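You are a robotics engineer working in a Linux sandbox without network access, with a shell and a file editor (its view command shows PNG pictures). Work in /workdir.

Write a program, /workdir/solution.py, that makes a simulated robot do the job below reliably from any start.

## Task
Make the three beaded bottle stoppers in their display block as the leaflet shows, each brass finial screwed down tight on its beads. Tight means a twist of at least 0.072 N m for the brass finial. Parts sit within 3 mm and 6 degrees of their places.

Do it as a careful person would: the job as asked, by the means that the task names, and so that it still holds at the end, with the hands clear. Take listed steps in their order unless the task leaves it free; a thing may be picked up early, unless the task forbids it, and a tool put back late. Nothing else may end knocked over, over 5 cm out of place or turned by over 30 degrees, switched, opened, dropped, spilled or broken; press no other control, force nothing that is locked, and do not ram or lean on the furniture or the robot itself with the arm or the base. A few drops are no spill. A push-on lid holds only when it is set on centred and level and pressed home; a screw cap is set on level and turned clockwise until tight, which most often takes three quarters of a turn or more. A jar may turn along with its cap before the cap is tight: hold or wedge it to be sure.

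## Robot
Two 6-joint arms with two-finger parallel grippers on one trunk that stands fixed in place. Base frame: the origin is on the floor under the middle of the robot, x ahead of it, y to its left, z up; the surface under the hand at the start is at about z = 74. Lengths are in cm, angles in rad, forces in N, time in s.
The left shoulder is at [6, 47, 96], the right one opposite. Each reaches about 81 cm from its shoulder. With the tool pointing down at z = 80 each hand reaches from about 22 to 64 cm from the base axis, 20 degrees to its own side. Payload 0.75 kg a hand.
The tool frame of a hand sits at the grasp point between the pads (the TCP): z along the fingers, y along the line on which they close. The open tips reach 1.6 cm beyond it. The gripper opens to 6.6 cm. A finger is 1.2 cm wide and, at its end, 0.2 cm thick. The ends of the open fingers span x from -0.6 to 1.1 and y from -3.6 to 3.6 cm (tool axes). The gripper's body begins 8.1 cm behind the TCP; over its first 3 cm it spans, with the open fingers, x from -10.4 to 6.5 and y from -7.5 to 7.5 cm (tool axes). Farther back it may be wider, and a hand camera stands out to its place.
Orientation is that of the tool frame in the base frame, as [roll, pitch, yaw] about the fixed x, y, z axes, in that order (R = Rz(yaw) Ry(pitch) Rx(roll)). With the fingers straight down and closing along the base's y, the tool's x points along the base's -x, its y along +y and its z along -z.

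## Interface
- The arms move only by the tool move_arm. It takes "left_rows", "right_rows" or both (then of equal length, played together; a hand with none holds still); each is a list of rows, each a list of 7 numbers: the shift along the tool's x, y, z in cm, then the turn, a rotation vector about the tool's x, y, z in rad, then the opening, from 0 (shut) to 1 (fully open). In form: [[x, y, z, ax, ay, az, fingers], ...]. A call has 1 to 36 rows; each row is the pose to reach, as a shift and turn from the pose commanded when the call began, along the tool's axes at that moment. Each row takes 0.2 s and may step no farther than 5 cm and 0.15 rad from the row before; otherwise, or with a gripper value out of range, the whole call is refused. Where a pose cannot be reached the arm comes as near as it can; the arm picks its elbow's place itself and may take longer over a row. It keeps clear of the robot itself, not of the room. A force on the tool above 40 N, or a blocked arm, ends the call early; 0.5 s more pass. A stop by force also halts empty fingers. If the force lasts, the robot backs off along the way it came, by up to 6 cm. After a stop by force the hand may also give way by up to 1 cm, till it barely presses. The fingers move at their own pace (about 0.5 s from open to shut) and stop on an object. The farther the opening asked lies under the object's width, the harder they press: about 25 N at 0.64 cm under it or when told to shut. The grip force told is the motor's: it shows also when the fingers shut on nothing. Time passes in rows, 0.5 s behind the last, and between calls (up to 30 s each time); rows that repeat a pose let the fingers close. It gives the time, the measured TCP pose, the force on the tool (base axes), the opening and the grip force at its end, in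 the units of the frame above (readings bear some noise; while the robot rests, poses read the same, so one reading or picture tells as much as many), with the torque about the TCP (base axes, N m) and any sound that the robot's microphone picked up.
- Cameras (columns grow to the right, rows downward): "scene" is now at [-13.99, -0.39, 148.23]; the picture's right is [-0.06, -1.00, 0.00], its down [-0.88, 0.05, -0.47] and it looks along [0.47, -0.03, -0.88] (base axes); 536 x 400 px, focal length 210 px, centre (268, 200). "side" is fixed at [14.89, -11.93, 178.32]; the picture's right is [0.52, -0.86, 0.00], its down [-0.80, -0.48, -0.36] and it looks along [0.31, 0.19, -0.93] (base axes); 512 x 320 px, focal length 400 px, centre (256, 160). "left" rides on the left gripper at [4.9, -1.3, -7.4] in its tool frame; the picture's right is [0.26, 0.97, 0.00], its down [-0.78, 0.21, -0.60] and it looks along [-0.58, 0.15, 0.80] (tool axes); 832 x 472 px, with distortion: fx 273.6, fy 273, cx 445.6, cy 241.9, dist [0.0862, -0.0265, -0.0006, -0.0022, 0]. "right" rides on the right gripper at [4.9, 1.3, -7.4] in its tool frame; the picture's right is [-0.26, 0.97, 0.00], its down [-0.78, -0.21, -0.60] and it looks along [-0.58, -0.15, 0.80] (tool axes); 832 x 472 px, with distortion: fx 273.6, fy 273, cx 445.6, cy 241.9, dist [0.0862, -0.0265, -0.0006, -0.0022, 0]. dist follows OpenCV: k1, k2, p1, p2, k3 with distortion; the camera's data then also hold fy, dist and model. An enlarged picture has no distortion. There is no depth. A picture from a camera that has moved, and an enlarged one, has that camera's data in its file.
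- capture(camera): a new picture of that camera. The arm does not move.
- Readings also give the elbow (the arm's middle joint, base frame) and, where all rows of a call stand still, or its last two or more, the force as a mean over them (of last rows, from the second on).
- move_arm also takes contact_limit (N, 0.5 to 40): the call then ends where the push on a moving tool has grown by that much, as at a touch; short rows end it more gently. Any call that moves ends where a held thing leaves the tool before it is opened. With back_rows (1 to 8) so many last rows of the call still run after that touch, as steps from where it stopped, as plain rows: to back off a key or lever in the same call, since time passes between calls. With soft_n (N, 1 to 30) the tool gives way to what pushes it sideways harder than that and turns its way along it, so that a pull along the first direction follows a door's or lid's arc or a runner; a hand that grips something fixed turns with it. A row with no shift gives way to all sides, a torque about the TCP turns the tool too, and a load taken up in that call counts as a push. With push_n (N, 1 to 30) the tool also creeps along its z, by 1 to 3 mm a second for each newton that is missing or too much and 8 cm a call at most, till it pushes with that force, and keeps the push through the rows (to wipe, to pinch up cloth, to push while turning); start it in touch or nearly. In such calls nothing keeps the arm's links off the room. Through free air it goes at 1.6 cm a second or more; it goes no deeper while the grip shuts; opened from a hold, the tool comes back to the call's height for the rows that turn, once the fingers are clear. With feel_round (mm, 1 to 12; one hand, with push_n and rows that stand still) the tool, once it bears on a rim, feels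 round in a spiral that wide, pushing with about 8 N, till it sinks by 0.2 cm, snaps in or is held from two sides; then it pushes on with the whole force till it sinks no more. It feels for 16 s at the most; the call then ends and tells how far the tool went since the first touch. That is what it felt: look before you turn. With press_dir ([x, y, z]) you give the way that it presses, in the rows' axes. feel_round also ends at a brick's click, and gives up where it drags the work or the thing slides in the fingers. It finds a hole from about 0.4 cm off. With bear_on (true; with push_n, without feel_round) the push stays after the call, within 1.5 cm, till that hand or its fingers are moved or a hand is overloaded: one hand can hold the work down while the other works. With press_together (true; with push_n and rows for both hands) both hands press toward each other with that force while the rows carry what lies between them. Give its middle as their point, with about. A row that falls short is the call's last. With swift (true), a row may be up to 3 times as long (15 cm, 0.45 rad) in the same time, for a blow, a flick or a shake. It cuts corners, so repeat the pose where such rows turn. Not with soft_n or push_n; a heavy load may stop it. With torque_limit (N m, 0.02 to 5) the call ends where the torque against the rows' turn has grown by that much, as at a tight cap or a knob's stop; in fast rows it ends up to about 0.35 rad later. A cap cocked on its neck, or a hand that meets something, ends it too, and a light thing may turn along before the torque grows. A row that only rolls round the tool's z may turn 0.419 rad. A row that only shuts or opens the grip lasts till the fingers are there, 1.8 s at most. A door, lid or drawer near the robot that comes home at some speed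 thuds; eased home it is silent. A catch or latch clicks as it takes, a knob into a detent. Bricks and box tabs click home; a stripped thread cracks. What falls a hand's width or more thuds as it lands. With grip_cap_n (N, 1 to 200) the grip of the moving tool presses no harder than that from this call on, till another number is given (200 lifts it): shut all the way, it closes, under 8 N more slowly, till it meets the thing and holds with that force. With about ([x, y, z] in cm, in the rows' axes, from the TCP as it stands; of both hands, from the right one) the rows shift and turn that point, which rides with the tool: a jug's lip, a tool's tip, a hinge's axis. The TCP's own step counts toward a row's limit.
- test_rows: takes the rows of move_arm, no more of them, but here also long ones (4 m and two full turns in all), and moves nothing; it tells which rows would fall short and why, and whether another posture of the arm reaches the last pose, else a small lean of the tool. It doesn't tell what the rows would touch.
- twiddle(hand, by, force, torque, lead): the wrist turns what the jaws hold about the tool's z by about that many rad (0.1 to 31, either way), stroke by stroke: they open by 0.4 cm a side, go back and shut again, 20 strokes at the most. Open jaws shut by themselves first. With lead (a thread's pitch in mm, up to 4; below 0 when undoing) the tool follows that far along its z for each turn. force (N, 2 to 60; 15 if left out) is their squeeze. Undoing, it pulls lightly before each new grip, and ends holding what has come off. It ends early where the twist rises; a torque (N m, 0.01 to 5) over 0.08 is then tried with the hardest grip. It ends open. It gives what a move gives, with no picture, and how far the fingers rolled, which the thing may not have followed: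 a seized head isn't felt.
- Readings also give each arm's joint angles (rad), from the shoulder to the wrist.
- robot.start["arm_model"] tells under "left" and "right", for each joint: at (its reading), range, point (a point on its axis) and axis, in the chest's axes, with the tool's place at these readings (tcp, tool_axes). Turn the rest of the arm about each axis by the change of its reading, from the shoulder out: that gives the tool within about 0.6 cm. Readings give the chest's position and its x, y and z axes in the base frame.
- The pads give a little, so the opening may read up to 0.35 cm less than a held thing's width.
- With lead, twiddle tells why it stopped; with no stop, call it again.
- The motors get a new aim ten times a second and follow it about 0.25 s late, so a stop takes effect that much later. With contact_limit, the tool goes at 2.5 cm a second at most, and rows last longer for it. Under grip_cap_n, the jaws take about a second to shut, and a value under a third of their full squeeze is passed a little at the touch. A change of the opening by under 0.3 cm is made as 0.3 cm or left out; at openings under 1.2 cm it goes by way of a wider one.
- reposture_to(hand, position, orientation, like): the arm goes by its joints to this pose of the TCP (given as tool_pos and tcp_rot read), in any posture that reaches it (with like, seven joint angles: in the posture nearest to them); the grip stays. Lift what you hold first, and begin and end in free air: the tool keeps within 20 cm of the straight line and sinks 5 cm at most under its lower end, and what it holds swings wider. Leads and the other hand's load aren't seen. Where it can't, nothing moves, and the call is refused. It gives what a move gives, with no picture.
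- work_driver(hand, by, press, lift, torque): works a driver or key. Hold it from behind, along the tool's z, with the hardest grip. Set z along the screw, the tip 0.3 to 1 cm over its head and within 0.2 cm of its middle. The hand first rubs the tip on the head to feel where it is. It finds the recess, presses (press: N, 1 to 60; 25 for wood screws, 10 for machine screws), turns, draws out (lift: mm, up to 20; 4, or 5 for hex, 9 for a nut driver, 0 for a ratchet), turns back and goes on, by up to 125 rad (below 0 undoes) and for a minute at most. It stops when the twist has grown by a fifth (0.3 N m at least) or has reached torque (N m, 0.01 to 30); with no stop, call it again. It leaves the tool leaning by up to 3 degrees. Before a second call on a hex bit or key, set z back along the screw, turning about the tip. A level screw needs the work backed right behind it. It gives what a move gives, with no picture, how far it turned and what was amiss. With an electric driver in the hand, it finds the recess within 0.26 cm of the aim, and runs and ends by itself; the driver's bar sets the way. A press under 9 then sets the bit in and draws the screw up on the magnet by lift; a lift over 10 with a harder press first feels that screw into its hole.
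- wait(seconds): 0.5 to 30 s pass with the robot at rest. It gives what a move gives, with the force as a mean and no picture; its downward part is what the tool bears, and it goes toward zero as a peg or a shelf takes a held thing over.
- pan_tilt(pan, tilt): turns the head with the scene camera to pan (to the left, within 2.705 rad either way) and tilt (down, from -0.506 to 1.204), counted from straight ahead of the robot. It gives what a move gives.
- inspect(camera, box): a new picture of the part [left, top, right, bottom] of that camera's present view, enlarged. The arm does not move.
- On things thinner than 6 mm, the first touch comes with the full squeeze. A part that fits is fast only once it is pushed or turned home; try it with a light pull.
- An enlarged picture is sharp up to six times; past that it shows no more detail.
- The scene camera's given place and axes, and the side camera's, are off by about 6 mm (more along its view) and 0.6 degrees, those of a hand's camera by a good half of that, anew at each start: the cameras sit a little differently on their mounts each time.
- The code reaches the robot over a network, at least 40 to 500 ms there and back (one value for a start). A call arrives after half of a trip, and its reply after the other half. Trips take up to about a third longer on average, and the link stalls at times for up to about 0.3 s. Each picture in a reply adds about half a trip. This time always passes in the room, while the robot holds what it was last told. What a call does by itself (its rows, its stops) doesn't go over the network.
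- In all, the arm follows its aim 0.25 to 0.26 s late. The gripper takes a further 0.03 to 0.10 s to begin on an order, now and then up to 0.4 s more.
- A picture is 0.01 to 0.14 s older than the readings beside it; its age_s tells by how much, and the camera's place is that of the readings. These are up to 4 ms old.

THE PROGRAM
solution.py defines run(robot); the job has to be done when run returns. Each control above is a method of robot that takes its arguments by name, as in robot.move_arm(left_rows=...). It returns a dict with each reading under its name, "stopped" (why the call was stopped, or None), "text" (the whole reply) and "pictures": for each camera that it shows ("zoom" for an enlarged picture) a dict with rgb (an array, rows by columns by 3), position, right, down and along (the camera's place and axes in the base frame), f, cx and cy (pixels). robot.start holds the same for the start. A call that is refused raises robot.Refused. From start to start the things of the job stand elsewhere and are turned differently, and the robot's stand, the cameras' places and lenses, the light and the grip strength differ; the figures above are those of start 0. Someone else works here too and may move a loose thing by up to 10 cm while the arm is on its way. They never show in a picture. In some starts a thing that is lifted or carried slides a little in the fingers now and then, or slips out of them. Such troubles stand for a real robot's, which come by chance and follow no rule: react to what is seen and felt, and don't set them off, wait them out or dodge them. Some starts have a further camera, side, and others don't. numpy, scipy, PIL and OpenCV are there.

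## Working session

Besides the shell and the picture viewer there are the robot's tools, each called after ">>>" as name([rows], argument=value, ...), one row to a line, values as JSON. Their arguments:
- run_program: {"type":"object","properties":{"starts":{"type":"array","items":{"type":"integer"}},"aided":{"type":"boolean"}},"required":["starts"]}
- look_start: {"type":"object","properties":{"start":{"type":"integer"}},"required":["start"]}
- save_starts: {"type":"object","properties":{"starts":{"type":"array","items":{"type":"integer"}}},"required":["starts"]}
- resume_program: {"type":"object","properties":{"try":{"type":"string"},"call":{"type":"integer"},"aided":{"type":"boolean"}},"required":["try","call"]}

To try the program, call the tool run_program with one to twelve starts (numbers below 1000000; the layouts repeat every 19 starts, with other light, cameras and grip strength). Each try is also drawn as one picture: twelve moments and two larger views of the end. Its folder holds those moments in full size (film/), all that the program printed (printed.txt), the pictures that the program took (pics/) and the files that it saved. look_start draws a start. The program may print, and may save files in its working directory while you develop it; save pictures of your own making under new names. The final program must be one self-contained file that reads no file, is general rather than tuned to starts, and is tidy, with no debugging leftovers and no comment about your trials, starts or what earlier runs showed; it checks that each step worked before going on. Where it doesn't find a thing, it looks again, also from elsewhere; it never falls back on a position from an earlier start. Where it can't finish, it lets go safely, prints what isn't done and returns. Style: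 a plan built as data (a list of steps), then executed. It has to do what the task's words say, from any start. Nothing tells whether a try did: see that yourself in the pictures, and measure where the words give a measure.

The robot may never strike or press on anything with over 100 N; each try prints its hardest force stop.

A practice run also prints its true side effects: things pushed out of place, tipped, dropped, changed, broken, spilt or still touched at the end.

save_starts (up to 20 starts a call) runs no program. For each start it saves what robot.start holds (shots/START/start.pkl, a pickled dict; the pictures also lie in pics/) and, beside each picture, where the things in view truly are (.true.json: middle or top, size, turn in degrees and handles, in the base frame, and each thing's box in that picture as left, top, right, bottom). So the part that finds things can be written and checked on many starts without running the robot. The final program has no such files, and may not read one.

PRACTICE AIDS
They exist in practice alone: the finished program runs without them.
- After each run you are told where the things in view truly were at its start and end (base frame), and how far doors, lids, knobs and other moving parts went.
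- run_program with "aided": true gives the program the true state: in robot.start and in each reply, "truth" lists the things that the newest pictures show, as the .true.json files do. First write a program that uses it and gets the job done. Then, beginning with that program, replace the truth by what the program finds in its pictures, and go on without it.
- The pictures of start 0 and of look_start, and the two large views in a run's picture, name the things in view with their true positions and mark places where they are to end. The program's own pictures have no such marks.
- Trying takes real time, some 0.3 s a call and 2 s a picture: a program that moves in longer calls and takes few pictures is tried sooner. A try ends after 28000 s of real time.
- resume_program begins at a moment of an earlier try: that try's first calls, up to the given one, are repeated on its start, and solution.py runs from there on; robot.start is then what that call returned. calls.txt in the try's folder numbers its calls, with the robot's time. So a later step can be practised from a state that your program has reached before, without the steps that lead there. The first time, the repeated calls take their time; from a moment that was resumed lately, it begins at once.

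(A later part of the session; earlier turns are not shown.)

```bash
cd /workdir/src; cat h_planner.py j_plan.py
```

```text
# ------------------------------------------------------------ planning grips

LEANS = np.arange(-35, 51, 5) * DEG
HEADINGS = np.arange(-180, 180, 15) * DEG
STAND_OFF, LIFT, JAW_PLAY = 3.5, 3.0, 1.3
HOVER = 1.2


def hand_at(shape, pose, axes):
    """Where a tool with these axes holds a part at that pose."""
    return Pose(pose.place(shape.hold * UP) - axes @ [0.22, 0, shape.depth], axes)


def release_of(shape):
    """Height over its seat at which a part is let go."""
    return {STEM: 0.55, FINIAL: 0.45}.get(shape, 0.25)


@dataclass
class Reach:
    """A hand with a part between its jaws. Its joints are those at the part, drawn back, and lifted.

    A snug reach, for a part in a tight place, holds it with the very tips and opens the jaws less.
    """
    arm: Arm
    lean: float
    tool: Pose
    part: Pose
    lift: float = LIFT
    cost: float = 0.0
    final: bool = False
    seats: bool = False
    snug: bool = False
    joints: list = None

    @property
    def grip(self):
        return self.tool.inverse() @ self.part

    def opening(self, shape):
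        return shape.width + JAW_PLAY - 0.4 * self.snug

    def is_near(self):
        """Whether the arm stands about where this reach begins."""
        return abs(self.joints[1] - self.arm.target).max() < 0.22

    def solve(self):
        """Whether the arm can do it. Stretched and twisted postures add to the cost, as do those that have failed."""
        kinematics = self.arm.kinematics
        poses = [self.tool, self.tool.shifted(-STAND_OFF * self.tool.axis), self.tool.raised(self.lift)]
        spare, self.joints = min(map(kinematics.spare, poses)), []
        for pose in poses if spare > 0.4 else []:
            q = kinematics.solve(pose, self.joints[0] if self.joints else EASY_JOINTS)
            if q is not None and abs(q[4]) > 0.2 and all(abs(q - other).max() < 0.8 for other in self.joints):
                self.joints.append(q)
        if len(self.joints) < 3:
            return False
        roll, bend, twist = abs(self.joints[0][3:])
        self.cost += (0.25 * max(2.5 - spare, 0) + 0.08 * (roll + twist) + max(0.5 - bend, 0)
                      + 0.4 * abs(self.lean - 30 * DEG))
        self.cost += sum(4 * max(1 - abs(q - self.joints).max(1).min() / 0.7, 0) for q in self.arm.shunned)
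        return True


def room_for(obstacles, arm, q, opening):
    """The arm's free room at these joints. The fingers may all but touch, the rest keeps off."""
    gaps = obstacles.gaps(arm.balls(q, opening))
    return min(gaps[:2 * len(FINGER_BALLS)].min() + 0.1, gaps[2 * len(FINGER_BALLS):].min() - 0.5)


class Planner:
    """Finds the cheapest row of picks and puts that brings a part to a hole, or just out of the way.

    Parts are put down in between to change hands, to turn them or to tip them over. A lying bead is
    stood up first if that can be done, since only then is its bore sure.
    """

    def __init__(self, cell, part, hole, whim=0.0, extra=()):
        self.cell, self.part, self.shape, self.hole, self.whim = cell, part, part.shape, hole, whim
        self.obstacles = {arm: cell.obstacles(arm, [part], True, extra) for arm in cell.arms}
        self.spots = self.free_spots()

    def free_spots(self):
        places = self.cell.board.place(corners_of(np.arange(self.shape.radius - 14.3, -3, 1.5), np.arange(-33, 34, 1.5), (0,)))
        rooms = Obstacles(self.cell.screens([self.part]) + self.cell.fixtures, []).distances(places + UP).min(0)
        places = places[rooms > self.shape.radius + 2.5]
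        wishes = np.array([(34, y) for y in (0, -12, 12, -26, 26)])
        return places[np.unique(norm(places[:, None, :2] - wishes).argmin(0))] if len(places) else []

    def picks(self, pose, snug=False):
        turned = abs(pose.axis[2]) > 0.99 and self.shape is not CUBE
        turns = HEADINGS if turned else HEADINGS[::12 if self.shape is STEM else 6]
        for arm, turn, lean in itertools.product(self.cell.arms, turns, LEANS):
            tool = hand_at(self.shape, pose, aim(heading_of(pose.R[:, 1]) - np.pi / 2 + turn, lean))
            tool = tool.raised(snug * (1.45 - self.shape.depth))
            endwise = abs(tool.R[:, 1] @ pose.axis) > 0.3
            yield Reach(arm, lean, tool, pose, cost=0.4 * endwise + 2.5 * snug, snug=snug)

    def seat_headings(self):
        """A cube goes on square to one of the collar's flats."""
        if self.shape is not CUBE:
            return HEADINGS
        return HEADINGS[::2] + heading_of(self.cell.stack(self.hole)[0].pose.R[:, 0]) % (30 * DEG)

    def puts(self, pick):
        shape, arm, grip = self.shape, pick.arm, pick.grip
        tips = np.array([-70, 70] if pick.part.axis[2] < -0.5 else [0]) * DEG
        leans = {lean: 0 for lean in pick.lean + tips if LEANS[0] <= lean <= LEANS[-1]}
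        for end in [grip, grip @ Pose(np.zeros(3), about(0, np.pi))][:1 + shape.reversible]:
            lean = np.arctan2(-end.axis[0], -end.axis[2])
            if abs(end.axis[1]) > 0.1 or not -36 * DEG < lean < 76 * DEG:
                continue
            if shape is not STEM and lean < 73 * DEG:
                leans[min(lean, LEANS[-1])] = 1.5 * max(lean - LEANS[-1], 0)
            if self.hole is not None and (shape is not FINIAL or 0 < lean < 45 * DEG):
                place = self.cell.seat(shape, self.hole) + release_of(shape) * UP
                lift = self.cell.mouth(self.hole, shape)[2] + HOVER - shape.bottom - place[2]
                doubt = 6.0 * (shape is not STEM and pick.part.axis[2] < 0.9)
                for seat in (Pose(place, aim(heading, lean) @ end.R) for heading in self.seat_headings()):
                    yield Reach(arm, lean, seat @ end.inverse(), seat, lift, doubt, final=True, seats=True)
        for (lean, risk), spot, heading in itertools.product(leans.items(), self.spots, HEADINGS):
            rest = shape.standing(spot, aim(heading, lean) @ grip.R, spot[2] + 0.1)
            yield Reach(arm, lean, rest @ grip.inverse(), rest, cost=1.5 + risk, final=self.hole is None)

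    def crowding(self, reach, picking):
        """The cost of tight room and of a poor view, or None where the arm would hit something."""
        arm, opening = reach.arm, reach.opening(self.shape)
        at, back, lifted = reach.joints
        ways = [at, (at + back) / 2, back, lifted, at + (lifted - at) * 0.8 / reach.lift]
        rooms = [room_for(self.obstacles[arm], arm, q, opening) for q in ways]
        unseen = picking and hidden(reach.part.p[None], arm.camera_at(back), self.cell.screens([self.part]), 0.2)[0]
        if min(rooms) < -0.4 * reach.snug or unseen:
            return None
        return 1.2 * max(0.8 - min(rooms[1:]), 0) + 3 * reach.snug * max(0.3 - rooms[0], 0)

    def can_pick(self):
        return any(self.crowding(reach, True) is not None for reach in filter(Reach.solve, self.picks(self.part.pose)))

    def outcome(self, way):
        """What a way leads to: a grip in a hand, or a pose on the board."""
        last = way[-1]
        if len(way) % 2:
            return last.arm, round(last.lean, 2), tuple(last.grip.axis.round(1))
        pose = rested(self.shape, last.part, 0.45)
        return tuple(pose.p[:2].round()), tuple(pose.R.round(1).ravel())

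    def next_reaches(self, way):
        if len(way) % 2:
            return self.puts(way[-1])
        if not way:
            return itertools.chain(self.picks(self.part.pose), self.picks(self.part.pose, snug=True))
        return self.picks(self.cell.laid(self.shape, way[-1].part))

    def best(self, begun=()):
        """Cost and reaches of the cheapest way. Room is only measured for the reaches that come up."""
        queue, order, seen = [(0.0, 0, list(begun), True)], itertools.count(1), set()
        while queue:
            cost, _, way, measured = heapq.heappop(queue)
            if way and not way[-1].final and self.outcome(way) in seen:
                continue
            if not measured:
                extra = self.crowding(way[-1], len(way) % 2)
                if extra is not None:
                    heapq.heappush(queue, (cost + extra, next(order), way, True))
            elif way and way[-1].final:
                return cost, way
            elif len(way) < 8:
                seen.add(self.outcome(way) if way else None)
                for reach in filter(Reach.solve, self.next_reaches(way)):
                    extra = 0.0 if not way and reach.is_near() else 0.3 + self.whim * np.random.random()
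                    heapq.heappush(queue, (cost + reach.cost + extra, next(order), way + [reach], False))
        return np.inf, None


# ------------------------------------------------------------------ the plan

HOLE_NAMES = ("left", "middle", "right")
MISHAPS = (Trouble, ValueError, IndexError, cv2.error)
BEADS = {CUBE: ("teal", "purple", "pink"), ROUND: ("white", "yellow", "blue"), BARREL: ("pink", "teal", "white")}


@dataclass
class Step:
    """An action of the job, with the hole that it serves and the parts that it may use."""
    action: str
    hole: int = None
    parts: tuple = ()

    def __str__(self):
        words = [self.action.replace("_", " ")] + [f"the {part}" for part in self.parts[:1]]
        return " ".join(words + ([] if self.hole is None else [f"({HOLE_NAMES[self.hole]} stopper)"]))


def make_plan(parts, design):
    """The middle stopper comes first, as the outer ones would stand in its way."""
    stems, finials = ([part for part in parts if part.shape is shape] for shape in (STEM, FINIAL))
    plan = [Step("make_room")]
    for hole in (1, 0, 2):
        plan.append(Step("put_on", hole, tuple(stems)))
        plan += [Step("put_on", hole, (bead,)) for bead in design[hole]]
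        plan += [Step("put_on", hole, tuple(finials)), Step("screw_down", hole, tuple(finials))]
    return plan + [Step("stand_clear")]


class Job:
    """The actions of the plan, and what to do when one of them goes wrong."""

    def __init__(self, robot):
        parts = [Part(shape, colour) for shape, colours in BEADS.items() for colour in colours]
        parts += [Part(shape, colour) for shape, colour in 3 * [(STEM, "steel"), (FINIAL, "brass")]]
        self.cell = Cell(robot, parts)
        self.scout = Scout(self.cell)
        self.fitter = Fitter(self.cell, self.scout)
        self.turner = Turner(self.cell, self.scout, self.fitter.widths)
        self.design = None

    def do(self, step, attempts=6):
        """Whether the step got done."""
        for attempt in range(attempts):
            try:
                self.fitter.empty_hand()
                getattr(self, step.action)(step, attempt)
                return True
            except MISHAPS as trouble:
                print(f"{step}: {trouble}")
                note("TROUBLE", step, trouble, "" if isinstance(trouble, Trouble) else _tb.format_exc())  #DEV
                self.recover(trouble)
        return False

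    def recover(self, trouble):
        """Get the hands empty and clear of the work."""
        with suppress(*MISHAPS):
            self.fitter.empty_hand()
            self.cell.draw_back()
            if isinstance(trouble, Astray):
                self.scout.recount()

    def look_round(self, step, attempt):
        for arm in self.cell.arms:
            arm.reposture(arm.joints)
        self.design = self.scout.survey(attempt > 0)

    def make_room(self, step, attempt):
        """Move the parts to free spots that the stoppers would cut off."""
        stoppers = [(shape, Pose(self.cell.seat(shape, hole))) for shape in (STEM, CUBE, ROUND, BARREL, FINIAL) for hole in range(3)]
        for part in self.cell.parts:
            if part.pose is None:
                self.scout.search(part)
            if not Planner(self.cell, part, None, extra=stoppers).can_pick():
                self.fitter.carry(part, None, 0.3 * attempt)

    def put_on(self, step, attempt):
        """Put on whichever of the step's parts is easiest to bring there."""
        loose = [part for part in step.parts if part.hole is None]
        if any(self.scout.has_fallen_home(part, step.hole) for part in loose if part.pose is None):
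            return
        if all(part.pose is None for part in loose):
            self.scout.search(loose[0])
        loose = [part for part in loose if part.pose is not None]
        part = min(loose, key=lambda part: len(loose) > 1 and Planner(self.cell, part, step.hole).best()[0])
        self.fitter.carry(part, step.hole, 0.3 * attempt)

    def screw_down(self, step, attempt):
        if self.cell.stack(step.hole)[-1].shape is not FINIAL:
            self.put_on(step, attempt)
        self.turner.come_to(step.hole)
        self.turner.screw_down()
        self.turner.face_front()
        self.turner.leave()

    def stand_clear(self, step, attempt):
        for arm in self.cell.arms:
            self.cell.park(arm)


def run(robot):
    job = Job(robot)
    if not job.do(Step("look_round"), attempts=3):
        print("Not done: no stopper is made, as the things could not be found.")
        return
    undone = []
    for step in make_plan(job.cell.parts, job.design):
        given_up = step.hole is not None and any(other.hole == step.hole for other in undone)
        if given_up or not job.do(step):
            undone.append(step)
    for step in undone:
        print(f"Not done: {step}.")
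```

```bash
cd /workdir/src; cat g_sight.py d_fit.py
```

```text
# ------------------------------------------------------------ finding things

COLOURS = {"blue": (0.17, 0.26, 0.57), "brass": (0.46, 0.38, 0.16), "pink": (0.42, 0.24, 0.34),
           "purple": (0.30, 0.20, 0.50), "teal": (0.14, 0.425, 0.43), "white": (0.325, 0.34, 0.34),
           "yellow": (0.44, 0.41, 0.14)}
MESH = 0.25
GRID = np.stack(np.meshgrid(np.arange(18, 74, MESH), np.arange(-70, 74, MESH), indexing="ij"), -1)


def plan_view(views, heights, screens=()):
    """The views laid onto a surface over the grid: its colours, and their contrast to their surroundings."""
    surface = np.dstack([GRID, np.broadcast_to(heights, GRID.shape[:2])])
    rough = surface[2::4, 2::4]
    points, colours, contrast, total = rough.reshape(-1, 3), 0, 0, 1e-3
    for view in views:
        back = view.pose.p - points
        weight = np.clip((55 - norm(back)) / 30, 0, 1) * np.clip((unit(back)[:, 2] - 0.35) / 0.4, 0, 1)
        weight *= view.shows(points, 4) & ~hidden(points, view.pose, view.screens + list(screens), 0.25)
        weight = cv2.erode(weight.reshape(rough.shape[:2]).astype(np.float32), np.ones((3, 3)))
        weight = cv2.resize(weight, GRID.shape[1::-1])[..., None]
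        image = cv2.remap(cv2.GaussianBlur(view.rgb, (0, 0), 0.8), view.project(surface).astype(np.float32),
                          None, cv2.INTER_LINEAR)
        contrast += weight * np.log((image + 15.0) / (cv2.medianBlur(image, 25) + 15.0))
        colours, total = colours + weight * image, total + weight
    return colours / total, contrast / (total + 0.3)


def box_sum(plan, depth, width):
    return cv2.boxFilter(plan, -1, (int(width / MESH) | 1, int(depth / MESH) | 1), normalize=False,
                         borderType=cv2.BORDER_CONSTANT)


def peaks(plan, count, spacing):
    """Grid indices of a plan's highest peaks."""
    tops = np.argwhere((plan > 0) & (plan == cv2.dilate(plan, np.ones((2 * int(spacing / MESH) + 1,) * 2))))
    return sorted(map(tuple, tops), key=lambda at: -plan[at])[:count]


def slid(plan, heading, distance):
    return np.roll(plan, np.rint(level(heading)[:2] * distance / MESH).astype(int), (0, 1))


def standing_out(plan, blur, distance):
    """How much each place differs from those at a distance, in the direction in which it differs least."""
    soft = np.atleast_3d(cv2.GaussianBlur(plan, (0, 0), blur / MESH))
    return np.min([norm(soft - (slid(soft, heading, distance) + slid(soft, heading, -distance)) / 2)
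                   for heading in np.arange(8) * np.pi / 8], axis=0)


def best_views(views, place, screens, count):
    clear = [view for view in views
             if view.shows(place, 15) and not hidden(place[None], view.pose, view.screens + screens, 0.4)[0]]
    return sorted(clear, key=lambda view: norm(view.pose.p - place))[:count]


def colour_misses(views, place):
    """How far the colour at a place lies from each of the parts' colours, which glare may wash out."""
    rings = lathe([(0.3, 0), (0.5, 0), (0.65, 0)], 12)[:, :2]
    samples = np.concatenate([view.sample(view.project(place) + rings * view.scale_at(place)) for view in views])
    samples = samples[samples.max(1) <= max(235, np.percentile(samples.max(1), 25))]
    tint = np.median(samples / samples.sum(1, keepdims=True), axis=0) - COLOURS["white"]
    pure = np.array(list(COLOURS.values())) - COLOURS["white"]
    strengths = np.clip(unit(pure) @ tint, 0.09, 1.2 * norm(pure))
    return dict(zip(COLOURS, norm(tint - strengths[:, None] * unit(pure))))


def colours_at(views, place):
    misses = colour_misses(views, place)
    return [name for name, miss in misses.items() if miss < min(0.08, min(misses.values()) + 0.04)]


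def rested(shape, pose, within):
    """The pose stood up or laid level if it is within that angle of it, and with its y axis level."""
    axes = pose.R @ about(0, np.pi) if shape.reversible and pose.axis[2] < 0 else pose.R
    tilt = angle_between(axes[:, 2], UP)
    square = np.round(tilt / (np.pi / 2)) * np.pi / 2
    tilt = square if abs(tilt - square) < within and shape is not STEM else tilt
    heading = heading_of(axes[:, 2]) if 0 < tilt < np.pi else heading_of(axes[:, 0]) * (shape in (CUBE, STEM))
    return Pose(pose.p, about(2, heading) @ about(1, tilt))


def find_bore(view, pose, before):
    """A cube's pose with its z through the face that shows the bore.

    If none shows it, it is in a face that is turned away, most likely along the axis that it had before.
    """
    def mark(axes):
        facing = axes[:, 2] @ unit(view.pose.p - pose.p)
        if abs(facing) < 0.3:
            return 0.45 + 0.02 * abs(axes[:, 2] @ before)
        face = Pose(pose.p + CUBE.top * np.sign(facing) * axes[:, 2], axes)
        inner, outer = (np.log(view.sample(view.project(face.place(lathe([(radius, 0) for radius in radii])))) + 15)
                        for radii in ((0.08, 0.16, 0.24), (0.55, 0.65)))
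        return np.percentile(norm(inner - np.median(outer, axis=0)), 70)

    return rested(CUBE, Pose(pose.p, max((np.roll(pose.R, turn, axis=1) for turn in range(3)), key=mark)), 0.15)


def recognise(looker, shape, guesses, slack, tries):
    """Score and pose of the best fit of a resting shape, from the likeliest of the guesses.

    Most things stand. A stem may have tipped up over the board's edge.
    """
    def standing(pose):
        return pose.axis[2] > 0.9

    guesses, fits = sorted(guesses, key=lambda guess: -looker.glance(shape, guess, slack)), []
    for guess in list(filter(standing, guesses))[:2] + list(itertools.filterfalse(standing, guesses))[:tries]:
        tilt = 0.1 if shape in (ROUND, STEM) and not standing(guess) else 0.02
        fit = looker.fit([(shape, guess)], guess.p, spread([tilt, tilt, 0.15], [slack, slack, 0.15]))
        pose = rested(shape, fit.motion @ guess, 0.15)
        doubt = 0.08 * (shape is not STEM and not standing(guess)) + 0.5 * max(abs(pose.p[2] - guess.p[2]) - 0.3, 0)
        fits.append((fit.score - doubt, pose))
    score, pose = max(fits, key=lambda fit: fit[0])
    if shape is STEM and score < 0.45:
        collar = pose.place(STEM.hold * UP)
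        for guess in (moved(collar, np.r_[-tip * pose.R[:, 1], 0, 0, 0]) @ pose for tip in (15 * DEG, 30 * DEG)):
            fit = looker.fit([(shape, guess)], collar, spread(0.12, [0.7, 0.7, 0.2]))
            fits.append((fit.score - 0.03, rested(shape, fit.motion @ guess, 0)))
    return max(fits, key=lambda fit: fit[0])


def find_large(views, shape, guesses, modes):
    """The pose of the block, the board or the leaflet that fits best."""
    fits = [(0, None)]
    for guess in guesses:
        middle = guess.place(shape.bodies[0].middle)
        looker = Looker(best_views(views, middle, [], 8), middle, shape.radius, grains=(0.4, 0.1))
        fit = looker.fit([(shape, guess)], middle, modes)
        fits.append((fit.score, fit.motion @ guess))
    score, pose = max(fits, key=lambda fit: fit[0])
    note(shape.name, [round(s, 2) for s, p in fits])  #DEV
    if score < 0.35:
        raise Trouble(f"the {shape.name} is not to be seen")
    return pose


def find_block(views):
    colours, _ = plan_view(views, TABLE_HEIGHT + 5.4)
    wood = np.clip(np.log((colours[..., 0] + 5) / (colours[..., 1] + 5)), 0, 0.3)
    tops = peaks(2 * box_sum(wood, 6.3, 22) - box_sum(wood, 10, 26), 3, 5)
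    guesses = [Pose(np.r_[GRID[at], TABLE_HEIGHT + 5.4]) for at in tops]
    return find_large(views, BLOCK, guesses, spread([0, 0, 0.05], [1.2, 0.8, 0.3]))


def find_board(views, height):
    _, contrast = plan_view(views, height)
    rim = np.clip(contrast[..., 0] - contrast[..., 2], 0, 0.1)
    tops = peaks(box_sum(rim, 32.5, 80.5) - box_sum(rim, 30.5, 78.5), 2, 5)
    guesses = [Pose(np.r_[GRID[at], height]) for at in tops]
    return find_large(views, BOARD, guesses, spread([0, 0, 0.02], [0.8, 0.8, 0]))


def find_leaflet(views, points, block, table):
    """The leaflet is the plane of features that rises behind the block."""
    points = points[(points[:, 2] > table + 4) & (abs(points[:, 0] - block.p[0] - 26) < 19)]
    terms, kept = np.c_[np.ones(len(points)), points[:, 1], points[:, 2] - table], np.ones(len(points), bool)
    for tolerance in (8, 4, 2, 1, 0.5):
        foot, skew, slope = plane = np.linalg.lstsq(terms[kept], points[kept, 0], rcond=None)[0]
        kept = abs(terms @ plane - points[:, 0]) < tolerance
    if kept.sum() < 20:
        raise Trouble("the leaflet is not to be seen")
    card = Pose(np.array([foot, 0, table]), about(2, -np.arctan(skew)) @ about(1, np.arctan(slope / np.hypot(1, skew))))
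    middle = np.percentile(card.local(points[kept])[:, 1], [1, 99]).mean()
    return find_large(views, LEAFLET, [card @ Pose(middle * EY)], spread(0, [0.1, 2.0, 0.3], card.R))


def read_leaflet(views, leaflet, parts):
    """For each hole, the beads that the leaflet draws in it, from the bottom up."""
    rows = []
    for shape, height in ((CUBE, 12.25), (ROUND, 15.5), (BARREL, 18.9)):
        beads = [part for part in parts if part.shape is shape]
        spots = leaflet.place([(0, y, height) for y in (13.55, 4.45, -4.7)])
        misses = [colour_misses(best_views(views, spot, [], 9), spot) for spot in spots]
        note(shape.name, [{k: round(m[k], 2) for k in [b.colour for b in beads]} for m in misses])  #DEV
        rows.append([beads[k] for k in linear_sum_assignment([[m[b.colour] for b in beads] for m in misses])[1]])
    return list(zip(*rows))


def free_ground(cell):
    """Where on the grid an unseen part could lie: near the board, where nothing known stands."""
    spots = np.dstack([GRID, cell.ground(GRID) + 0.9])
    free = np.all(abs(cell.board.local(spots)[..., :2] - [3, 0]) < [23, 54], axis=-1)
    free &= (cell.leaflet.local(spots)[..., 0] < -1) | (abs(cell.leaflet.local(spots)[..., 1]) > 24)
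    free[free] = Obstacles(cell.screens(), []).distances(spots[free]).min(0) > 0.5
    return free & np.all([norm(spots - hole) > 1.8 for hole in cell.block.place(HOLES)], axis=0)


def find_stems(cell, views, contrast):
    """Give the stems of unknown place the places of long, busy patches that fit their shape."""
    busy = cv2.GaussianBlur(np.minimum(standing_out(contrast.mean(2, keepdims=True), 0.25, 1.25), 0.15), (0, 0), 0.6 / MESH)
    bars = np.array([np.min([slid(busy, heading, step) for step in (-2.4, -1.2, 0, 1.2, 2.4)], axis=0)
                     for heading in np.arange(12) * np.pi / 12])
    missing = [part for part in cell.parts if part.shape is STEM and part.pose is None]
    for _ in range(len(missing) + 6):
        tops = peaks(bars.max(0) * free_ground(cell), 1, 1) if missing else []
        for row, column in tops:
            place, screens = np.r_[GRID[row, column], cell.ground(GRID[row, column]) + 1.35], cell.screens()
            looker = Looker(best_views(views, place, screens, 4), place, 8, screens, grains=(0.2, 0.07))
            along = level(bars[:, row, column].argmax() * np.pi / 12)
            guesses = [Pose(place + axes[:, 2] * ahead, axes) for axes in STEM.attitudes
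                       if abs(axes[:, 2] @ along) > 0.92 for ahead in (1, 2.5)]
            score, pose = recognise(looker, STEM, guesses, 0.6, 3)
            note("stem?", place, round(score, 2), pose.p, pose.axis)  #DEV
            bars[:, norm(GRID - place[:2]) < 1.5] = 0
            if score > 0.35:
                missing.pop().pose = pose


def find_small(cell, views, contrast):
    """Give the beads and finials of unknown place the places of spots that fit their colour and shape."""
    missing = [part for part in cell.parts if part.shape is not STEM and part.pose is None]
    kinds, screens = {(part.shape, part.colour) for part in cell.parts if part.shape is not STEM}, cell.screens()
    light = contrast.mean(2, keepdims=True)
    shadeless = np.dstack([1.5 * (contrast - light), np.maximum(light, 0.3 * light)])
    plan, sightings = standing_out(shadeless, 0.5, 2.0) * free_ground(cell), []
    for at in peaks(plan, len(missing) + 6 if missing else 0, 1.5):
        place = np.r_[GRID[at], cell.ground(GRID[at]) + 0.9]
        near = best_views(views, place, screens, 4)
        colours = colours_at(near, place) if near else []
        if any(part.colour in colours for part in missing):
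            looker, grounds = Looker(near, place, 2.2, screens), set(cell.ground(place + lathe([(0.8, 0)], 4)))
            fits = {shape: recognise(looker, shape, [shape.standing(place, axes, ground) for ground in grounds
                                                     for axes in shape.attitudes], 0.35, 2)
                    for shape in {shape for shape, colour in kinds if colour in colours}}
            best = max(score for score, _ in fits.values())
            sightings.append({(shape, colour): (score + 0.3 * min(plan[at], 0.4) - 2 * miss, pose)
                              for shape, (score, pose) in fits.items() if score > max(0.3, best - 0.1)
                              for colour, miss in colour_misses(near, pose.p).items() if colour in colours})
            note("spot?", place, round(plan[at], 2), colours, {s.name: round(float(f[0]), 2) for s, f in fits.items()})  #DEV
    offers = [[sighting.get((part.shape, part.colour), (0, None)) for sighting in sightings] for part in missing]
    if sightings:
        for i, j in zip(*linear_sum_assignment([[-score for score, _ in row] for row in offers])):
            missing[i].pose = offers[i][j][1]


def find_parts(cell, views):
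    _, contrast = plan_view(views, cell.ground(GRID) + 0.9, [(BLOCK, cell.block)])
    find_stems(cell, views, contrast)
    find_small(cell, views, contrast)


# ------------------------------------------------------------- model fitting

BEARINGS = 8


def spread(turn, shift, axes=np.eye(3)):
    """How far a pose may be off: turns about and shifts along those axes, one column for each."""
    return np.kron(np.eye(2), axes) * np.r_[np.ones(3) * turn, np.ones(3) * shift]


def moved(pivot, step):
    """The motion that turns about the pivot and shifts it."""
    return Pose(pivot).nudged(step) @ Pose(-pivot)


def flow(view, points, pivot, modes):
    """How the points' pixels move with each mode."""
    motion = np.cross(modes[:3].T[:, None], points - pivot) + modes[3:].T[:, None]
    return (view.project(points + 0.01 * motion) - view.project(points)) * 100


class Patch:
    """The edges in a part of a picture, at a scale where the given length spans about a pixel."""

    def __init__(self, view, centre, radius, grain, screens):
        self.view, scale = view, view.scale_at(centre)
        self.screens = [thing for thing in view.screens + screens if hidden(centre[None], view.pose, [thing], radius)[0]]
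        self.zoom = min(1.5, 1 / (grain * scale))
        self.corner = np.clip(view.project(centre) - 1.5 * radius * scale, 0, view.size - 8).astype(int)
        end = np.clip(view.project(centre) + 1.5 * radius * scale, self.corner + 8, view.size).astype(int)
        image = np.sqrt(view.rgb[self.corner[1]:end[1], self.corner[0]:end[0]] + np.float32(10))
        image = cv2.resize(image, None, fx=self.zoom, fy=self.zoom,
                           interpolation=cv2.INTER_AREA if self.zoom < 1 else cv2.INTER_CUBIC)
        image = cv2.GaussianBlur(image, (0, 0), 0.6 * max(1, self.zoom))
        self.slopes = np.concatenate([cv2.Scharr(image, -1, *way, scale=1 / 32) for way in ((1, 0), (0, 1))], axis=2)
        self.faint = 0.05 + 1.5 * np.percentile(norm(self.slopes), 25)
        self.maps = {}

    def local(self, pixels):
        return (pixels - self.corner + 0.5) * self.zoom - 0.5

    def crests(self, pixels, normals, reach):
        """Along each normal: offsets, and the strength of the edges that cross it there."""
        offsets = np.arange(-reach - 1, reach + 1.1, 0.5)
        spots = (self.local(pixels)[:, None] + offsets[:, None] * normals[:, None]).astype(np.float32)
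        slopes = np.stack([cv2.remap(np.ascontiguousarray(half), spots, None, cv2.INTER_LINEAR)
                           for half in np.split(self.slopes, 2, axis=2)], -1)
        across = norm(np.einsum("nscj,nj->nsc", slopes, normals))
        along = norm(np.einsum("nscj,nj->nsc", slopes, normals[:, ::-1] * [1, -1]))
        before, here, after = across[:, :-2], across[:, 1:-1], across[:, 2:]
        crest = (here > before) & (here >= after)
        fine = np.where(crest, (after - before) / np.maximum(4 * here - 2 * before - 2 * after, 1e-6), 0)
        strength = np.maximum(here - along[:, 1:-1], 0) ** 2 * crest
        return offsets[1:-1] + 0.5 * fine, strength / (strength + self.faint ** 2)

    def nearness(self, reach):
        """For each bearing of a normal: how near each pixel lies to a strong edge of that bearing."""
        if reach not in self.maps:
            rows, columns = np.indices(self.slopes.shape[:2], np.float32)
            maps = []
            for bearing in np.arange(BEARINGS) * np.pi / BEARINGS:
                c, s = np.float32([np.cos(bearing), np.sin(bearing)])
                across = norm(c * self.slopes[..., :3] + s * self.slopes[..., 3:])
                along = norm(s * self.slopes[..., :3] - c * self.slopes[..., 3:])
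                beside = [cv2.remap(across, columns + way * c, rows + way * s, cv2.INTER_LINEAR) for way in (-1, 1)]
                strength = np.maximum(across - 1.5 * along, 0) ** 2 * (across >= np.maximum(*beside))
                strength /= strength + np.float32(2 * self.faint) ** 2
                grown = cv2.dilate(strength, cv2.getStructuringElement(cv2.MORPH_ELLIPSE, (2 * reach + 1,) * 2))
                maps.append(cv2.GaussianBlur(grown, (0, 0), 0.7 * reach))
            self.maps[reach] = np.array(maps)
        return self.maps[reach]


@dataclass
class Fit:
    motion: Pose
    score: float


def search(things, pivot, modes, patches, rounds=((2, 1200), (2, 400), (1, 400), (1, 300))):
    """A random search over the modes for the state in which the things' outlines meet most edges."""
    random, count = np.random.default_rng(0), modes.shape[1]
    state, root = np.zeros(count), 1.2 * np.eye(count)
    for reach, tries in rounds:
        motion, steps = moved(pivot, modes @ state), random.normal(size=(tries, count)) @ root
        steps[0] = 0
        scores, total = np.zeros(tries), 1
        for patch in patches:
            points, pixels, normals = outline([(shape, motion @ pose) for shape, pose in things], patch.view, patch.screens, 60)
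            flows = flow(patch.view, points, motion.place(pivot), modes) * patch.zoom
            maps = patch.nearness(reach)
            spots = np.rint(patch.local(pixels) + np.tensordot(steps, flows, 1)).astype(int)
            spots = np.clip(spots, 0, np.array(maps.shape[:0:-1]) - 1)
            bearings = np.rint(heading_of(normals.T) / np.pi * BEARINGS).astype(int) % BEARINGS
            scores += maps[bearings, spots[..., 1], spots[..., 0]].sum(1)
            total += len(points)
        best = np.argsort(0.004 * norm(state + steps) ** 2 - scores / total)[:16]
        scatter = steps[best] - steps[best[0]]
        state, root = state + steps[best[0]], np.linalg.cholesky(scatter.T @ scatter / 24 + 1e-3 * np.eye(count)).T
    return state, scores[best[0]] / total


def polish(things, pivot, modes, patches, state, reaches):
    """Least squares on the edges next to the outlines. Gives the state and the share of outline that is met."""
    for reach in reaches:
        motion = moved(pivot, modes @ state)
        normal, pull, met, total = np.eye(len(state)), -state, 0.0, 10.0
        for patch in patches:
            points, pixels, normals = outline([(shape, motion @ pose) for shape, pose in things], patch.view, patch.screens)
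            if len(points):
                offsets, strength = patch.crests(pixels, normals, np.ceil(2 * reach))
                weights = strength * np.exp(-0.5 * (offsets / reach) ** 2)
                rows, best = np.arange(len(points)), weights.argmax(1)
                weight, miss = weights[rows, best], offsets[rows, best]
                rates = np.einsum("mnj,nj->nm", flow(patch.view, points, motion.place(pivot), modes), normals) * patch.zoom
                normal += rates.T * weight @ rates / reach ** 2
                pull += rates.T * weight @ miss / reach ** 2
                met, total = met + weight.sum(), total + len(points)
        state = state + np.linalg.solve(normal, pull)
    return state, met / total


class Looker:
    """Fits models to the pictures of one place."""

    def __init__(self, views, centre, radius, screens=(), grains=(0.1, 0.04)):
        self.views = [view for view in views if view.pose.local(centre)[2] > 3]
        self.coarse, self.fine = ([Patch(view, centre, radius, grain, list(screens)) for view in self.views]
                                  for grain in grains)

    def glance(self, shape, pose, slack):
        """Roughly how well the shape fits when it is only shifted."""
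        modes = spread(0, slack)[:, 3:5]
        return search([(shape, pose)], pose.p, modes, self.coarse, ((1, 600),))[1]

    def fit(self, things, pivot, modes):
        """The better of the fits next to the given place and next to the result of a search."""
        modes, found = modes[:, norm(modes.T) > 0], []
        for state in (np.zeros(modes.shape[1]), search(things, pivot, modes, self.coarse)[0]):
            state, _ = polish(things, pivot, modes, self.coarse, state, (1.5, 1.0))
            found.append(polish(things, pivot, modes, self.fine, state, (2.0, 1.4, 1.0, 1.0)))
        state, score = max(found, key=lambda one: one[1] - 0.01 * one[0] @ one[0])
        return Fit(moved(pivot, modes @ state), score)
```

```bash
cd /workdir/src; for f in spy.py x9.py ck.py dv.py t51.py t52.py t15.py t44.py; do echo "=== $f"; cat $f; done; nproc; ls /workdir/runs | tail -30
```

```text
=== spy.py


# ================= development wrapper
import pickle as _pk, time as _tm, traceback as _tb, os as _os, builtins as _bi
np.set_printoptions(precision=2, suppress=True, linewidth=200, legacy='1.25')
_LOG = open('log.txt', 'a', buffering=1)
def note(*a):
    _bi.print('%4d %6.1f' % (SPY.n, SPY.last['clock']), *a, file=_LOG)
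def show(way): return ' '.join('%s%s(%d,%d)%s'%(r.arm.hand[0].upper() if i%2==0 else '>','' if i%2==0 or r.final else '@%.0f,%.0f'%tuple(r.part.p[:2]),round(np.degrees(heading_of(r.tool.R[:,1])-np.pi/2)+540)%360-180,round(np.degrees(r.lean)),'snug'*r.snug) for i,r in enumerate(way))
def shot(view, things, text, screens=()):
    img = view.rgb.copy()
    try:
        for u in outline(things, view, view.screens + list(screens), 300)[1]:
            cv2.circle(img, (int(round(u[0] * 16)), int(round(u[1] * 16))), 14, (255, 0, 0), -1, cv2.LINE_AA, 4)
    except Exception as e: text += str(e)
    cv2.putText(img, f'{view.call} {text}', (4, 18), 0, .6, (255, 255, 0), 1, cv2.LINE_AA)
    _os.makedirs('shots', exist_ok=True); cv2.imwrite('shots/%04d.jpg' % view.call, img[..., ::-1])
def check(tag, arm, part, hole, *a):
    T = SPY.last.get('truth') or []; out = ''
    if T:
        p = JOB.cell.block.place(HOLES[hole]); mine = part.pose.p if part.pose is not None else (arm.pose @ arm.load[1]).p
        def near(name, at): return min([t for t in T if name in t['name']], key=lambda t: norm(np.array(t['centre']) - at), default=None)
        t, s = near(part.shape.name, mine), near('stem', p + 2 * UP)
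        if t: out += ' | true %s yaw %s tilt %s' % (t['centre'], t['yaw'], t['tilt'])
        if s and s is not t: out += ' stem %s yaw %s tilt %s' % (s['centre'], s['yaw'], s['tilt'])
    note('  ', tag, *a, out)
class Spy:
    def __init__(s, robot, n=0):
        s.robot, s.start, s.Refused, s.log, s.events, s.n, s.last = robot, robot.start, robot.Refused, [], [], n, robot.start
        s.offset = n; s.log.append(('start', {}, s.strip(robot.start)))
    def strip(s, r):
        r = dict(r); r['pictures'] = {c: {k: v for k, v in p.items() if k != 'rgb'} for c, p in r.get('pictures', {}).items()}
        return r
    def __getattr__(s, name):
        if name.startswith('__'): raise AttributeError(name)
        def f(**k):
            r = getattr(s.robot, name)(**k); s.n += 1
            s.log.append((name, k, s.strip(r))); s.last = {**s.last, **r}
            if r.get('stopped'): note('   !! stopped: %s' % r['stopped'])
            x = [l for l in r['text'].split('\n') if any(w in l for w in ('sound', 'hear', 'thud', 'crack', 'click', 'short'))]
            if x: note('   !!', x)
            return r
        return f
    def save(s):
        _pk.dump(dict(log=s.log, events=s.events, offset=s.offset), open('spy.pkl', 'wb'))
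_look = Arm.look
def look(self, points=None):
    v = _look(self, points); v.call = SPY.n
    SPY.events.append(('view', SPY.n, self.hand, v.joints, self.kinematics.errors.copy(), self.opening, TAG[0]))
    return v
Arm.look = look
TAG = ['survey']
def _names(): return {id(v): k for k, v in globals().items() if isinstance(v, Shape) or (isinstance(v, type) and v.__module__ == Pose.__module__)}
class _P(_pk.Pickler):
    def persistent_id(s, o):
        if isinstance(o, Spy): return 'SPY'
        if isinstance(o, Shape) and o in FINGERS: return 'FINGERS[%d]' % FINGERS.index(o)
        return s.names.get(id(o))
class _U(_pk.Unpickler):
    def persistent_load(s, k): return eval(k, globals())
def checkpoint(state, name):
    _os.makedirs('ck', exist_ok=True)
    with open('ck/%s.pkl' % name, 'wb') as f:
        p = _P(f); p.names = _names(); p.dump((SPY.n, state))
RESUME, STOP, EXPERIMENT = None, None, None
def run(robot):
    global SPY, JOB
    SPY = robot = Spy(robot); t0 = _tm.process_time()
    try:
        if RESUME:
            SPY.n, (job, plan, first, undone) = _U(open(RESUME, 'rb')).load(); JOB = job; SPY.offset = SPY.n
            if EXPERIMENT: return EXPERIMENT(job)
        else:
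            JOB = job = Job(robot)
            if not job.do(Step("look_round"), attempts=3): return print('no survey')
            plan, first, undone = make_plan(job.cell.parts, job.design), 0, []
            note('design', [[str(p) for p in h] for h in job.design], 'block', job.cell.block.p)
            for p in job.cell.parts: note('  ', p, None if p.pose is None else (p.pose.p, p.pose.axis))
        for k in range(first, STOP or len(plan)):
            step = plan[k]; TAG[0] = str(step); note('==== STEP', k, step, 'cpu %.0f' % (_tm.process_time() - t0)); checkpoint((job, plan, k, undone), '%02d' % k)
            given_up = step.hole is not None and any(other.hole == step.hole for other in undone)
            if given_up or not job.do(step): undone.append(step)
        note('==== END'); checkpoint((job, plan, k + 1, undone), '%02d' % (k + 1))
        for step in undone: print(f"Not done: {step}.")
    except BaseException:
        note(_tb.format_exc()); print(_tb.format_exc()[-600:])
    finally:
        SPY.save()
=== x9.py
RESUME = '/workdir/runs/038_start58/ck/07.pkl'
def EXPERIMENT(job):
    t = job.turner; t.come_to(1); t.screw_down(); t.face_front(); t.leave()
=== ck.py
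# load a checkpoint offline
import glob,os,sys
os.chdir('/tmp')
for f in sorted(glob.glob('/workdir/src/[a-j]_*.py'))+['/workdir/src/spy.py','/workdir/src/dv.py']: exec(compile(open(f).read(),f,'exec'))
def load(run,k):
    global SPY
    SPY=None
    n,(job,plan,first,undone)=_U(open(f'/workdir/runs/{run}/ck/{k:02d}.pkl','rb')).load(); return job,plan
=== dv.py
# dev helpers
import pickle,time,sys,glob,os
sys.path.insert(0,'/workdir/dev'); sys.path.insert(0,'/workdir/tools')
from sheet import sheet
from truth import truth
np.set_printoptions(precision=2,suppress=True,linewidth=200)
def tpose(t):
    h=(t['yaw']+90)*DEG
    R=about(2,h)@about(1,t['tilt']*DEG)@about(2,np.pi/2)
    return Pose(np.array(t['centre'],float),R)
def shape_of(name):
    for s in (CUBE,ROUND,BARREL,FINIAL,STEM,BLOCK,BOARD):
        if s.name in name: return s
def draw(view,things,screens=(),img=None,col=(255,0,0),count=400,r=1):
    img=view.rgb.copy() if img is None else img
    P,U,N=outline(things,view,view.screens+list(screens),count)
    for u in U: cv2.circle(img,(int(round(u[0]*16)),int(round(u[1]*16))),int(r*16),col,-1,cv2.LINE_AA,4)
    return img
def old_views(run,s):
    st=pickle.load(open(f'/workdir/shots/{s}/start.pkl','rb'))
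    K={h:Kinematics(st['arm_model'][h],np.array(st['chest position'])) for h in HANDS}
    old=pickle.load(open(f'/workdir/dev/cal{s}.pkl','rb'))
    for h in HANDS: K[h].errors=old[h]*np.r_[K[h].signs,np.ones(10)]
    V=[]
    for l in pickle.load(open(f'/workdir/runs/{run}/log.pkl','rb')):
        h=l['cam']
        if h not in HANDS: V.append(None); continue
        v=View(l['pic'],h); r=l['read']; v.tag=l.get('tag'); v.read=r
        T=Pose(np.array(r[h+'_tool_pos']),Rotation.from_euler('xyz',r[h+'_tcp_rot']).as_matrix())
        v.joints=K[h].solve(T,K[h].joints_of(r[h+'_joint angles']),-.1)
        v.pose=K[h].true_camera(v.joints,v.told); v.tool=K[h].tool(v.joints+K[h].bend(v.joints))
        v.fingers=fingers_of(v.pose.inverse()@v.tool,r[h+'_opening']); V.append(v)
    return V,K
_truth=truth
def truth(s):
    T=_truth(s%19)
    if not any('block' in t['name'] for t in T):
        st=[t for t in T if 'stem' in t['name']]
        T.append(dict(name='display block',centre=[st[0]['centre'][0]-.1,max(t['centre'][1] for t in st)+19,77.3],yaw=-90,tilt=0))
    return T
from PIL import Image
class Run:
    def __init__(s,name):
        s.dir=f'/workdir/runs/{name}'; d=pickle.load(open(s.dir+'/spy.pkl','rb')); s.log,s.events=d['log'],d['events']; s.start=s.log[0][2]
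        s.K={h:Kinematics(s.start['arm_model'][h],np.array(s.start['chest position'])) for h in HANDS}
        s.ve={e[1]:e for e in s.events if e[0]=='view'}; s.off=d.get('offset',0)
        for e in s.ve.values(): s.K[e[2]].errors=e[4]
        s.seed=int(name.split('start')[1].split('_')[0])
        F=sorted([f for f in glob.glob(s.dir+'/pics/*.png') if not os.path.basename(f).startswith('000_')],key=lambda f:int(os.path.basename(f).split('_')[0]))
        N=[n for n,e in enumerate(s.log) if n and e[2]['pictures']]; s.files=dict(zip(N[::-1],F[::-1]))
        if len(N)!=len(F): print('pictures',len(N),len(F))
    def view(s,n,final=True):
        _,_,h,q,err,op,tag=s.ve[n]; (key,p),=s.log[n][2]['pictures'].items()
        f=s.files[n]
        v=View(dict(p,rgb=np.array(Image.open(f).convert('RGB'))),h); v.joints,v.call,v.tag,v.opening=q,n,tag,op
        s.place(v,None if final else err); v.truth=s.log[n][2].get('truth'); return v
    def place(s,v,err=None):
        K=s.K[v.camera]; v.pose=K.true_camera(v.joints,v.told,err); v.tool=K.tool(v.joints+K.bend(v.joints,err)); v.fingers=fingers_of(v.pose.inverse()@v.tool,v.opening)
    def views(s,f): return [s.view(n) for n,e in s.ve.items() if f(e[6])]
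def rest_pose(t):
    P=tpose(t); S=shape_of(t['name'])
    if S is STEM: P=Pose(P.p,P.R@about(2,np.pi/6))
    if S is BLOCK: P=Pose(P.p+2.1*UP)
    if S is BOARD: P=Pose(P.p+.1*UP)
    return S,P
def note(*a): print(*a)
=== t51.py
import re,sys,glob,numpy as np
wrap=lambda a,p=360:(a+p/2)%p-p/2
for d in sorted(glob.glob('/workdir/runs/'+sys.argv[1]+'*')):
    last=None; errs=[]; bad=[]; sc=None; drift=[]
    for l in open(d+'/log.txt'):
        if '====' in l: last=None
        m=re.search(r'turn collar (\S+) (\S+)',l)
        if m: sc=float(m[1])
        m=re.search(r'^ *(\d+).*watch gap \S+ followed (\S+) \[ *(\S+) +(\S+) .*stem (\[.*?\]) yaw (\S+)',l)
        if m:
            s=float(m[6])
            if last is not None:
                e=float(m[2])+wrap(s-last); errs.append(e)
                if abs(e)>7: bad.append('%s:%+d(%.2f,d%.1f)'%(m[1],e,sc,np.hypot(float(m[3]),float(m[4]))))
            last=s
    print(d[-11:],len(errs),' '.join(bad))
=== t52.py
import re,sys,glob,numpy as np
for d in sorted(glob.glob('/workdir/runs/'+sys.argv[1]+'*')):
    o=[]; step=''
    for l in open(d+'/log.txt'):
        if '====' in l: step=l.split('put on the')[-1].split()[1][:4] if 'put on' in l else ''
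        m=re.search(r'part (\S+) \[ *(\S+) +(\S+) ',l)
        if m: fit=np.hypot(float(m[2]),float(m[3]))
        m=re.search(r'^ *(\d+).* above .*?tilt (\d+)',l)
        if m: o.append('%s%.0f>%s'%(step[0],fit,m[2]))
    print(d[-7:],' '.join(o))
=== t15.py
exec(open('/workdir/src/env.py').read())
from mock import Mock
DESIGN=[['teal cube','white round','pink barrel'],['purple cube','yellow round','teal barrel'],['pink cube','blue round','white barrel']]
def truth_cell(s):
    T=truth(s); b=[t for t in T if 'block' in t['name']][0]; parts=[]
    for t in T:
        S=shape_of(t['name'])
        if S in(BLOCK,BOARD): continue
        P=tpose(t); P=Pose(P.p,about(2,(t['yaw']+90)*DEG)@about(1,t['tilt']*DEG)); parts.append(Part(S,'steel' if S is STEM else t['name'].split()[0],rested(S,P,.15)))
    cell=Cell(Mock(s,globals()),parts); cell.block=Pose(np.array(b['centre'])+2.1*UP); cell.board=Pose(cell.block.p+[-6.5,0,-4.2])
    cell.leaflet=Pose(cell.block.p+[11.3 if s%19!=1 else 10.5,-4,-5.4],about(1,30*DEG)); cell.fixtures=[(REST,p.pose) for p in parts if p.shape is STEM]
    for a in cell.arms: a.reposture(cell.parking(a))
    return cell
def show(way): return ' '.join('%s%s(%d,%d)'%(r.arm.hand[0].upper() if i%2==0 else '>','' if i%2==0 or r.final else '@%.0f,%.0f'%tuple(r.part.p[:2]),round(np.degrees(heading_of(r.tool.R[:,1])-np.pi/2)+540)%360-180,round(np.degrees(r.lean))) for i,r in enumerate(way))
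if __name__=='__main__':
  ORDER=eval(os.environ.get('ORDER','(1,0,2)'))
  for s in map(int,sys.argv[1:]):
    cell=truth_cell(s); out=[]; tot=0; t0=time.time(); moves=0
    for h in ORDER:
        for name in ['steel stem']+DESIGN[h]+['brass finial']:
            C=[p for p in cell.parts if str(p)==name and p.hole is None]
            if not C: continue
            R=[(*Planner(cell,p,h).best(),p) for p in C]; c,w,p=min(R,key=lambda r:r[0])
            if w is None: out.append(f'  NONE {name} h{h} {p.pose.p}'); p.pose=Pose(cell.seat(p.shape,h)); p.hole=h; continue
            if c>1.7: out.append(f'  {name} h{h} {p.pose.p[:2].round()} {c:.1f} {show(w)}')
            tot+=c; moves+=len(w)//2; p.pose=w[-1].part.raised(-release_of(p.shape)); p.hole=h
    print(s,cell.block.p[:2],'cost %.1f moves %d time %.0f'%(tot,moves,time.time()-t0)); print('\n'.join(out))
=== t44.py
import re,sys,glob,numpy as np
wrap=lambda a,p=360:(a+p/2)%p-p/2
for run in sys.argv[1:]:
  for d in sorted(glob.glob('/workdir/runs/'+run+'*')):
    print('##',d.split('/')[-1]); last=None; net=0; o=[]; fin=False
    for l in open(d+'/log.txt'):
        if '====' in l:
            if 'screw' not in l:
                if o: print('  ',' '.join(o[-9:]),'| end',round(net))
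                o=[]; last=None; net=0
            fin='finial' in l
        m=re.search(r'true (\[.*?\]) yaw (\S+) tilt (\S+) stem (\[.*?\]) yaw (\S+)',l)
        if m and fin:
            f,s=float(m[2]),float(m[5])
            if ' miss ' in l: net=0
            elif last: net-=wrap(f-s-last[0]+last[1]); fo=-wrap(s-last[1])
            last=f,s
        m=re.search(r'stroke (\d+) stage (\d+)',l)
        if m: o.append('%s/%d:%d(s%s)'%(m[1],fo,net,m[2]))
    if o: print('  ',' '.join(o[-9:]),'| end',round(net))
2
037_start58
037_start66
038_start57
038_start58
038_start60
038_start63
038_start64
038_start65
038_start66
038_start72
038_start74
039_start58
040_start58
041_start58
042_start58
043_start58
044_start58
045_start58
046_start78
046_start80
046_start81
046_start86
046_start87
046_start88
046_start89
046_start90
046_start91
046_start92
046_start93
046_start94
```

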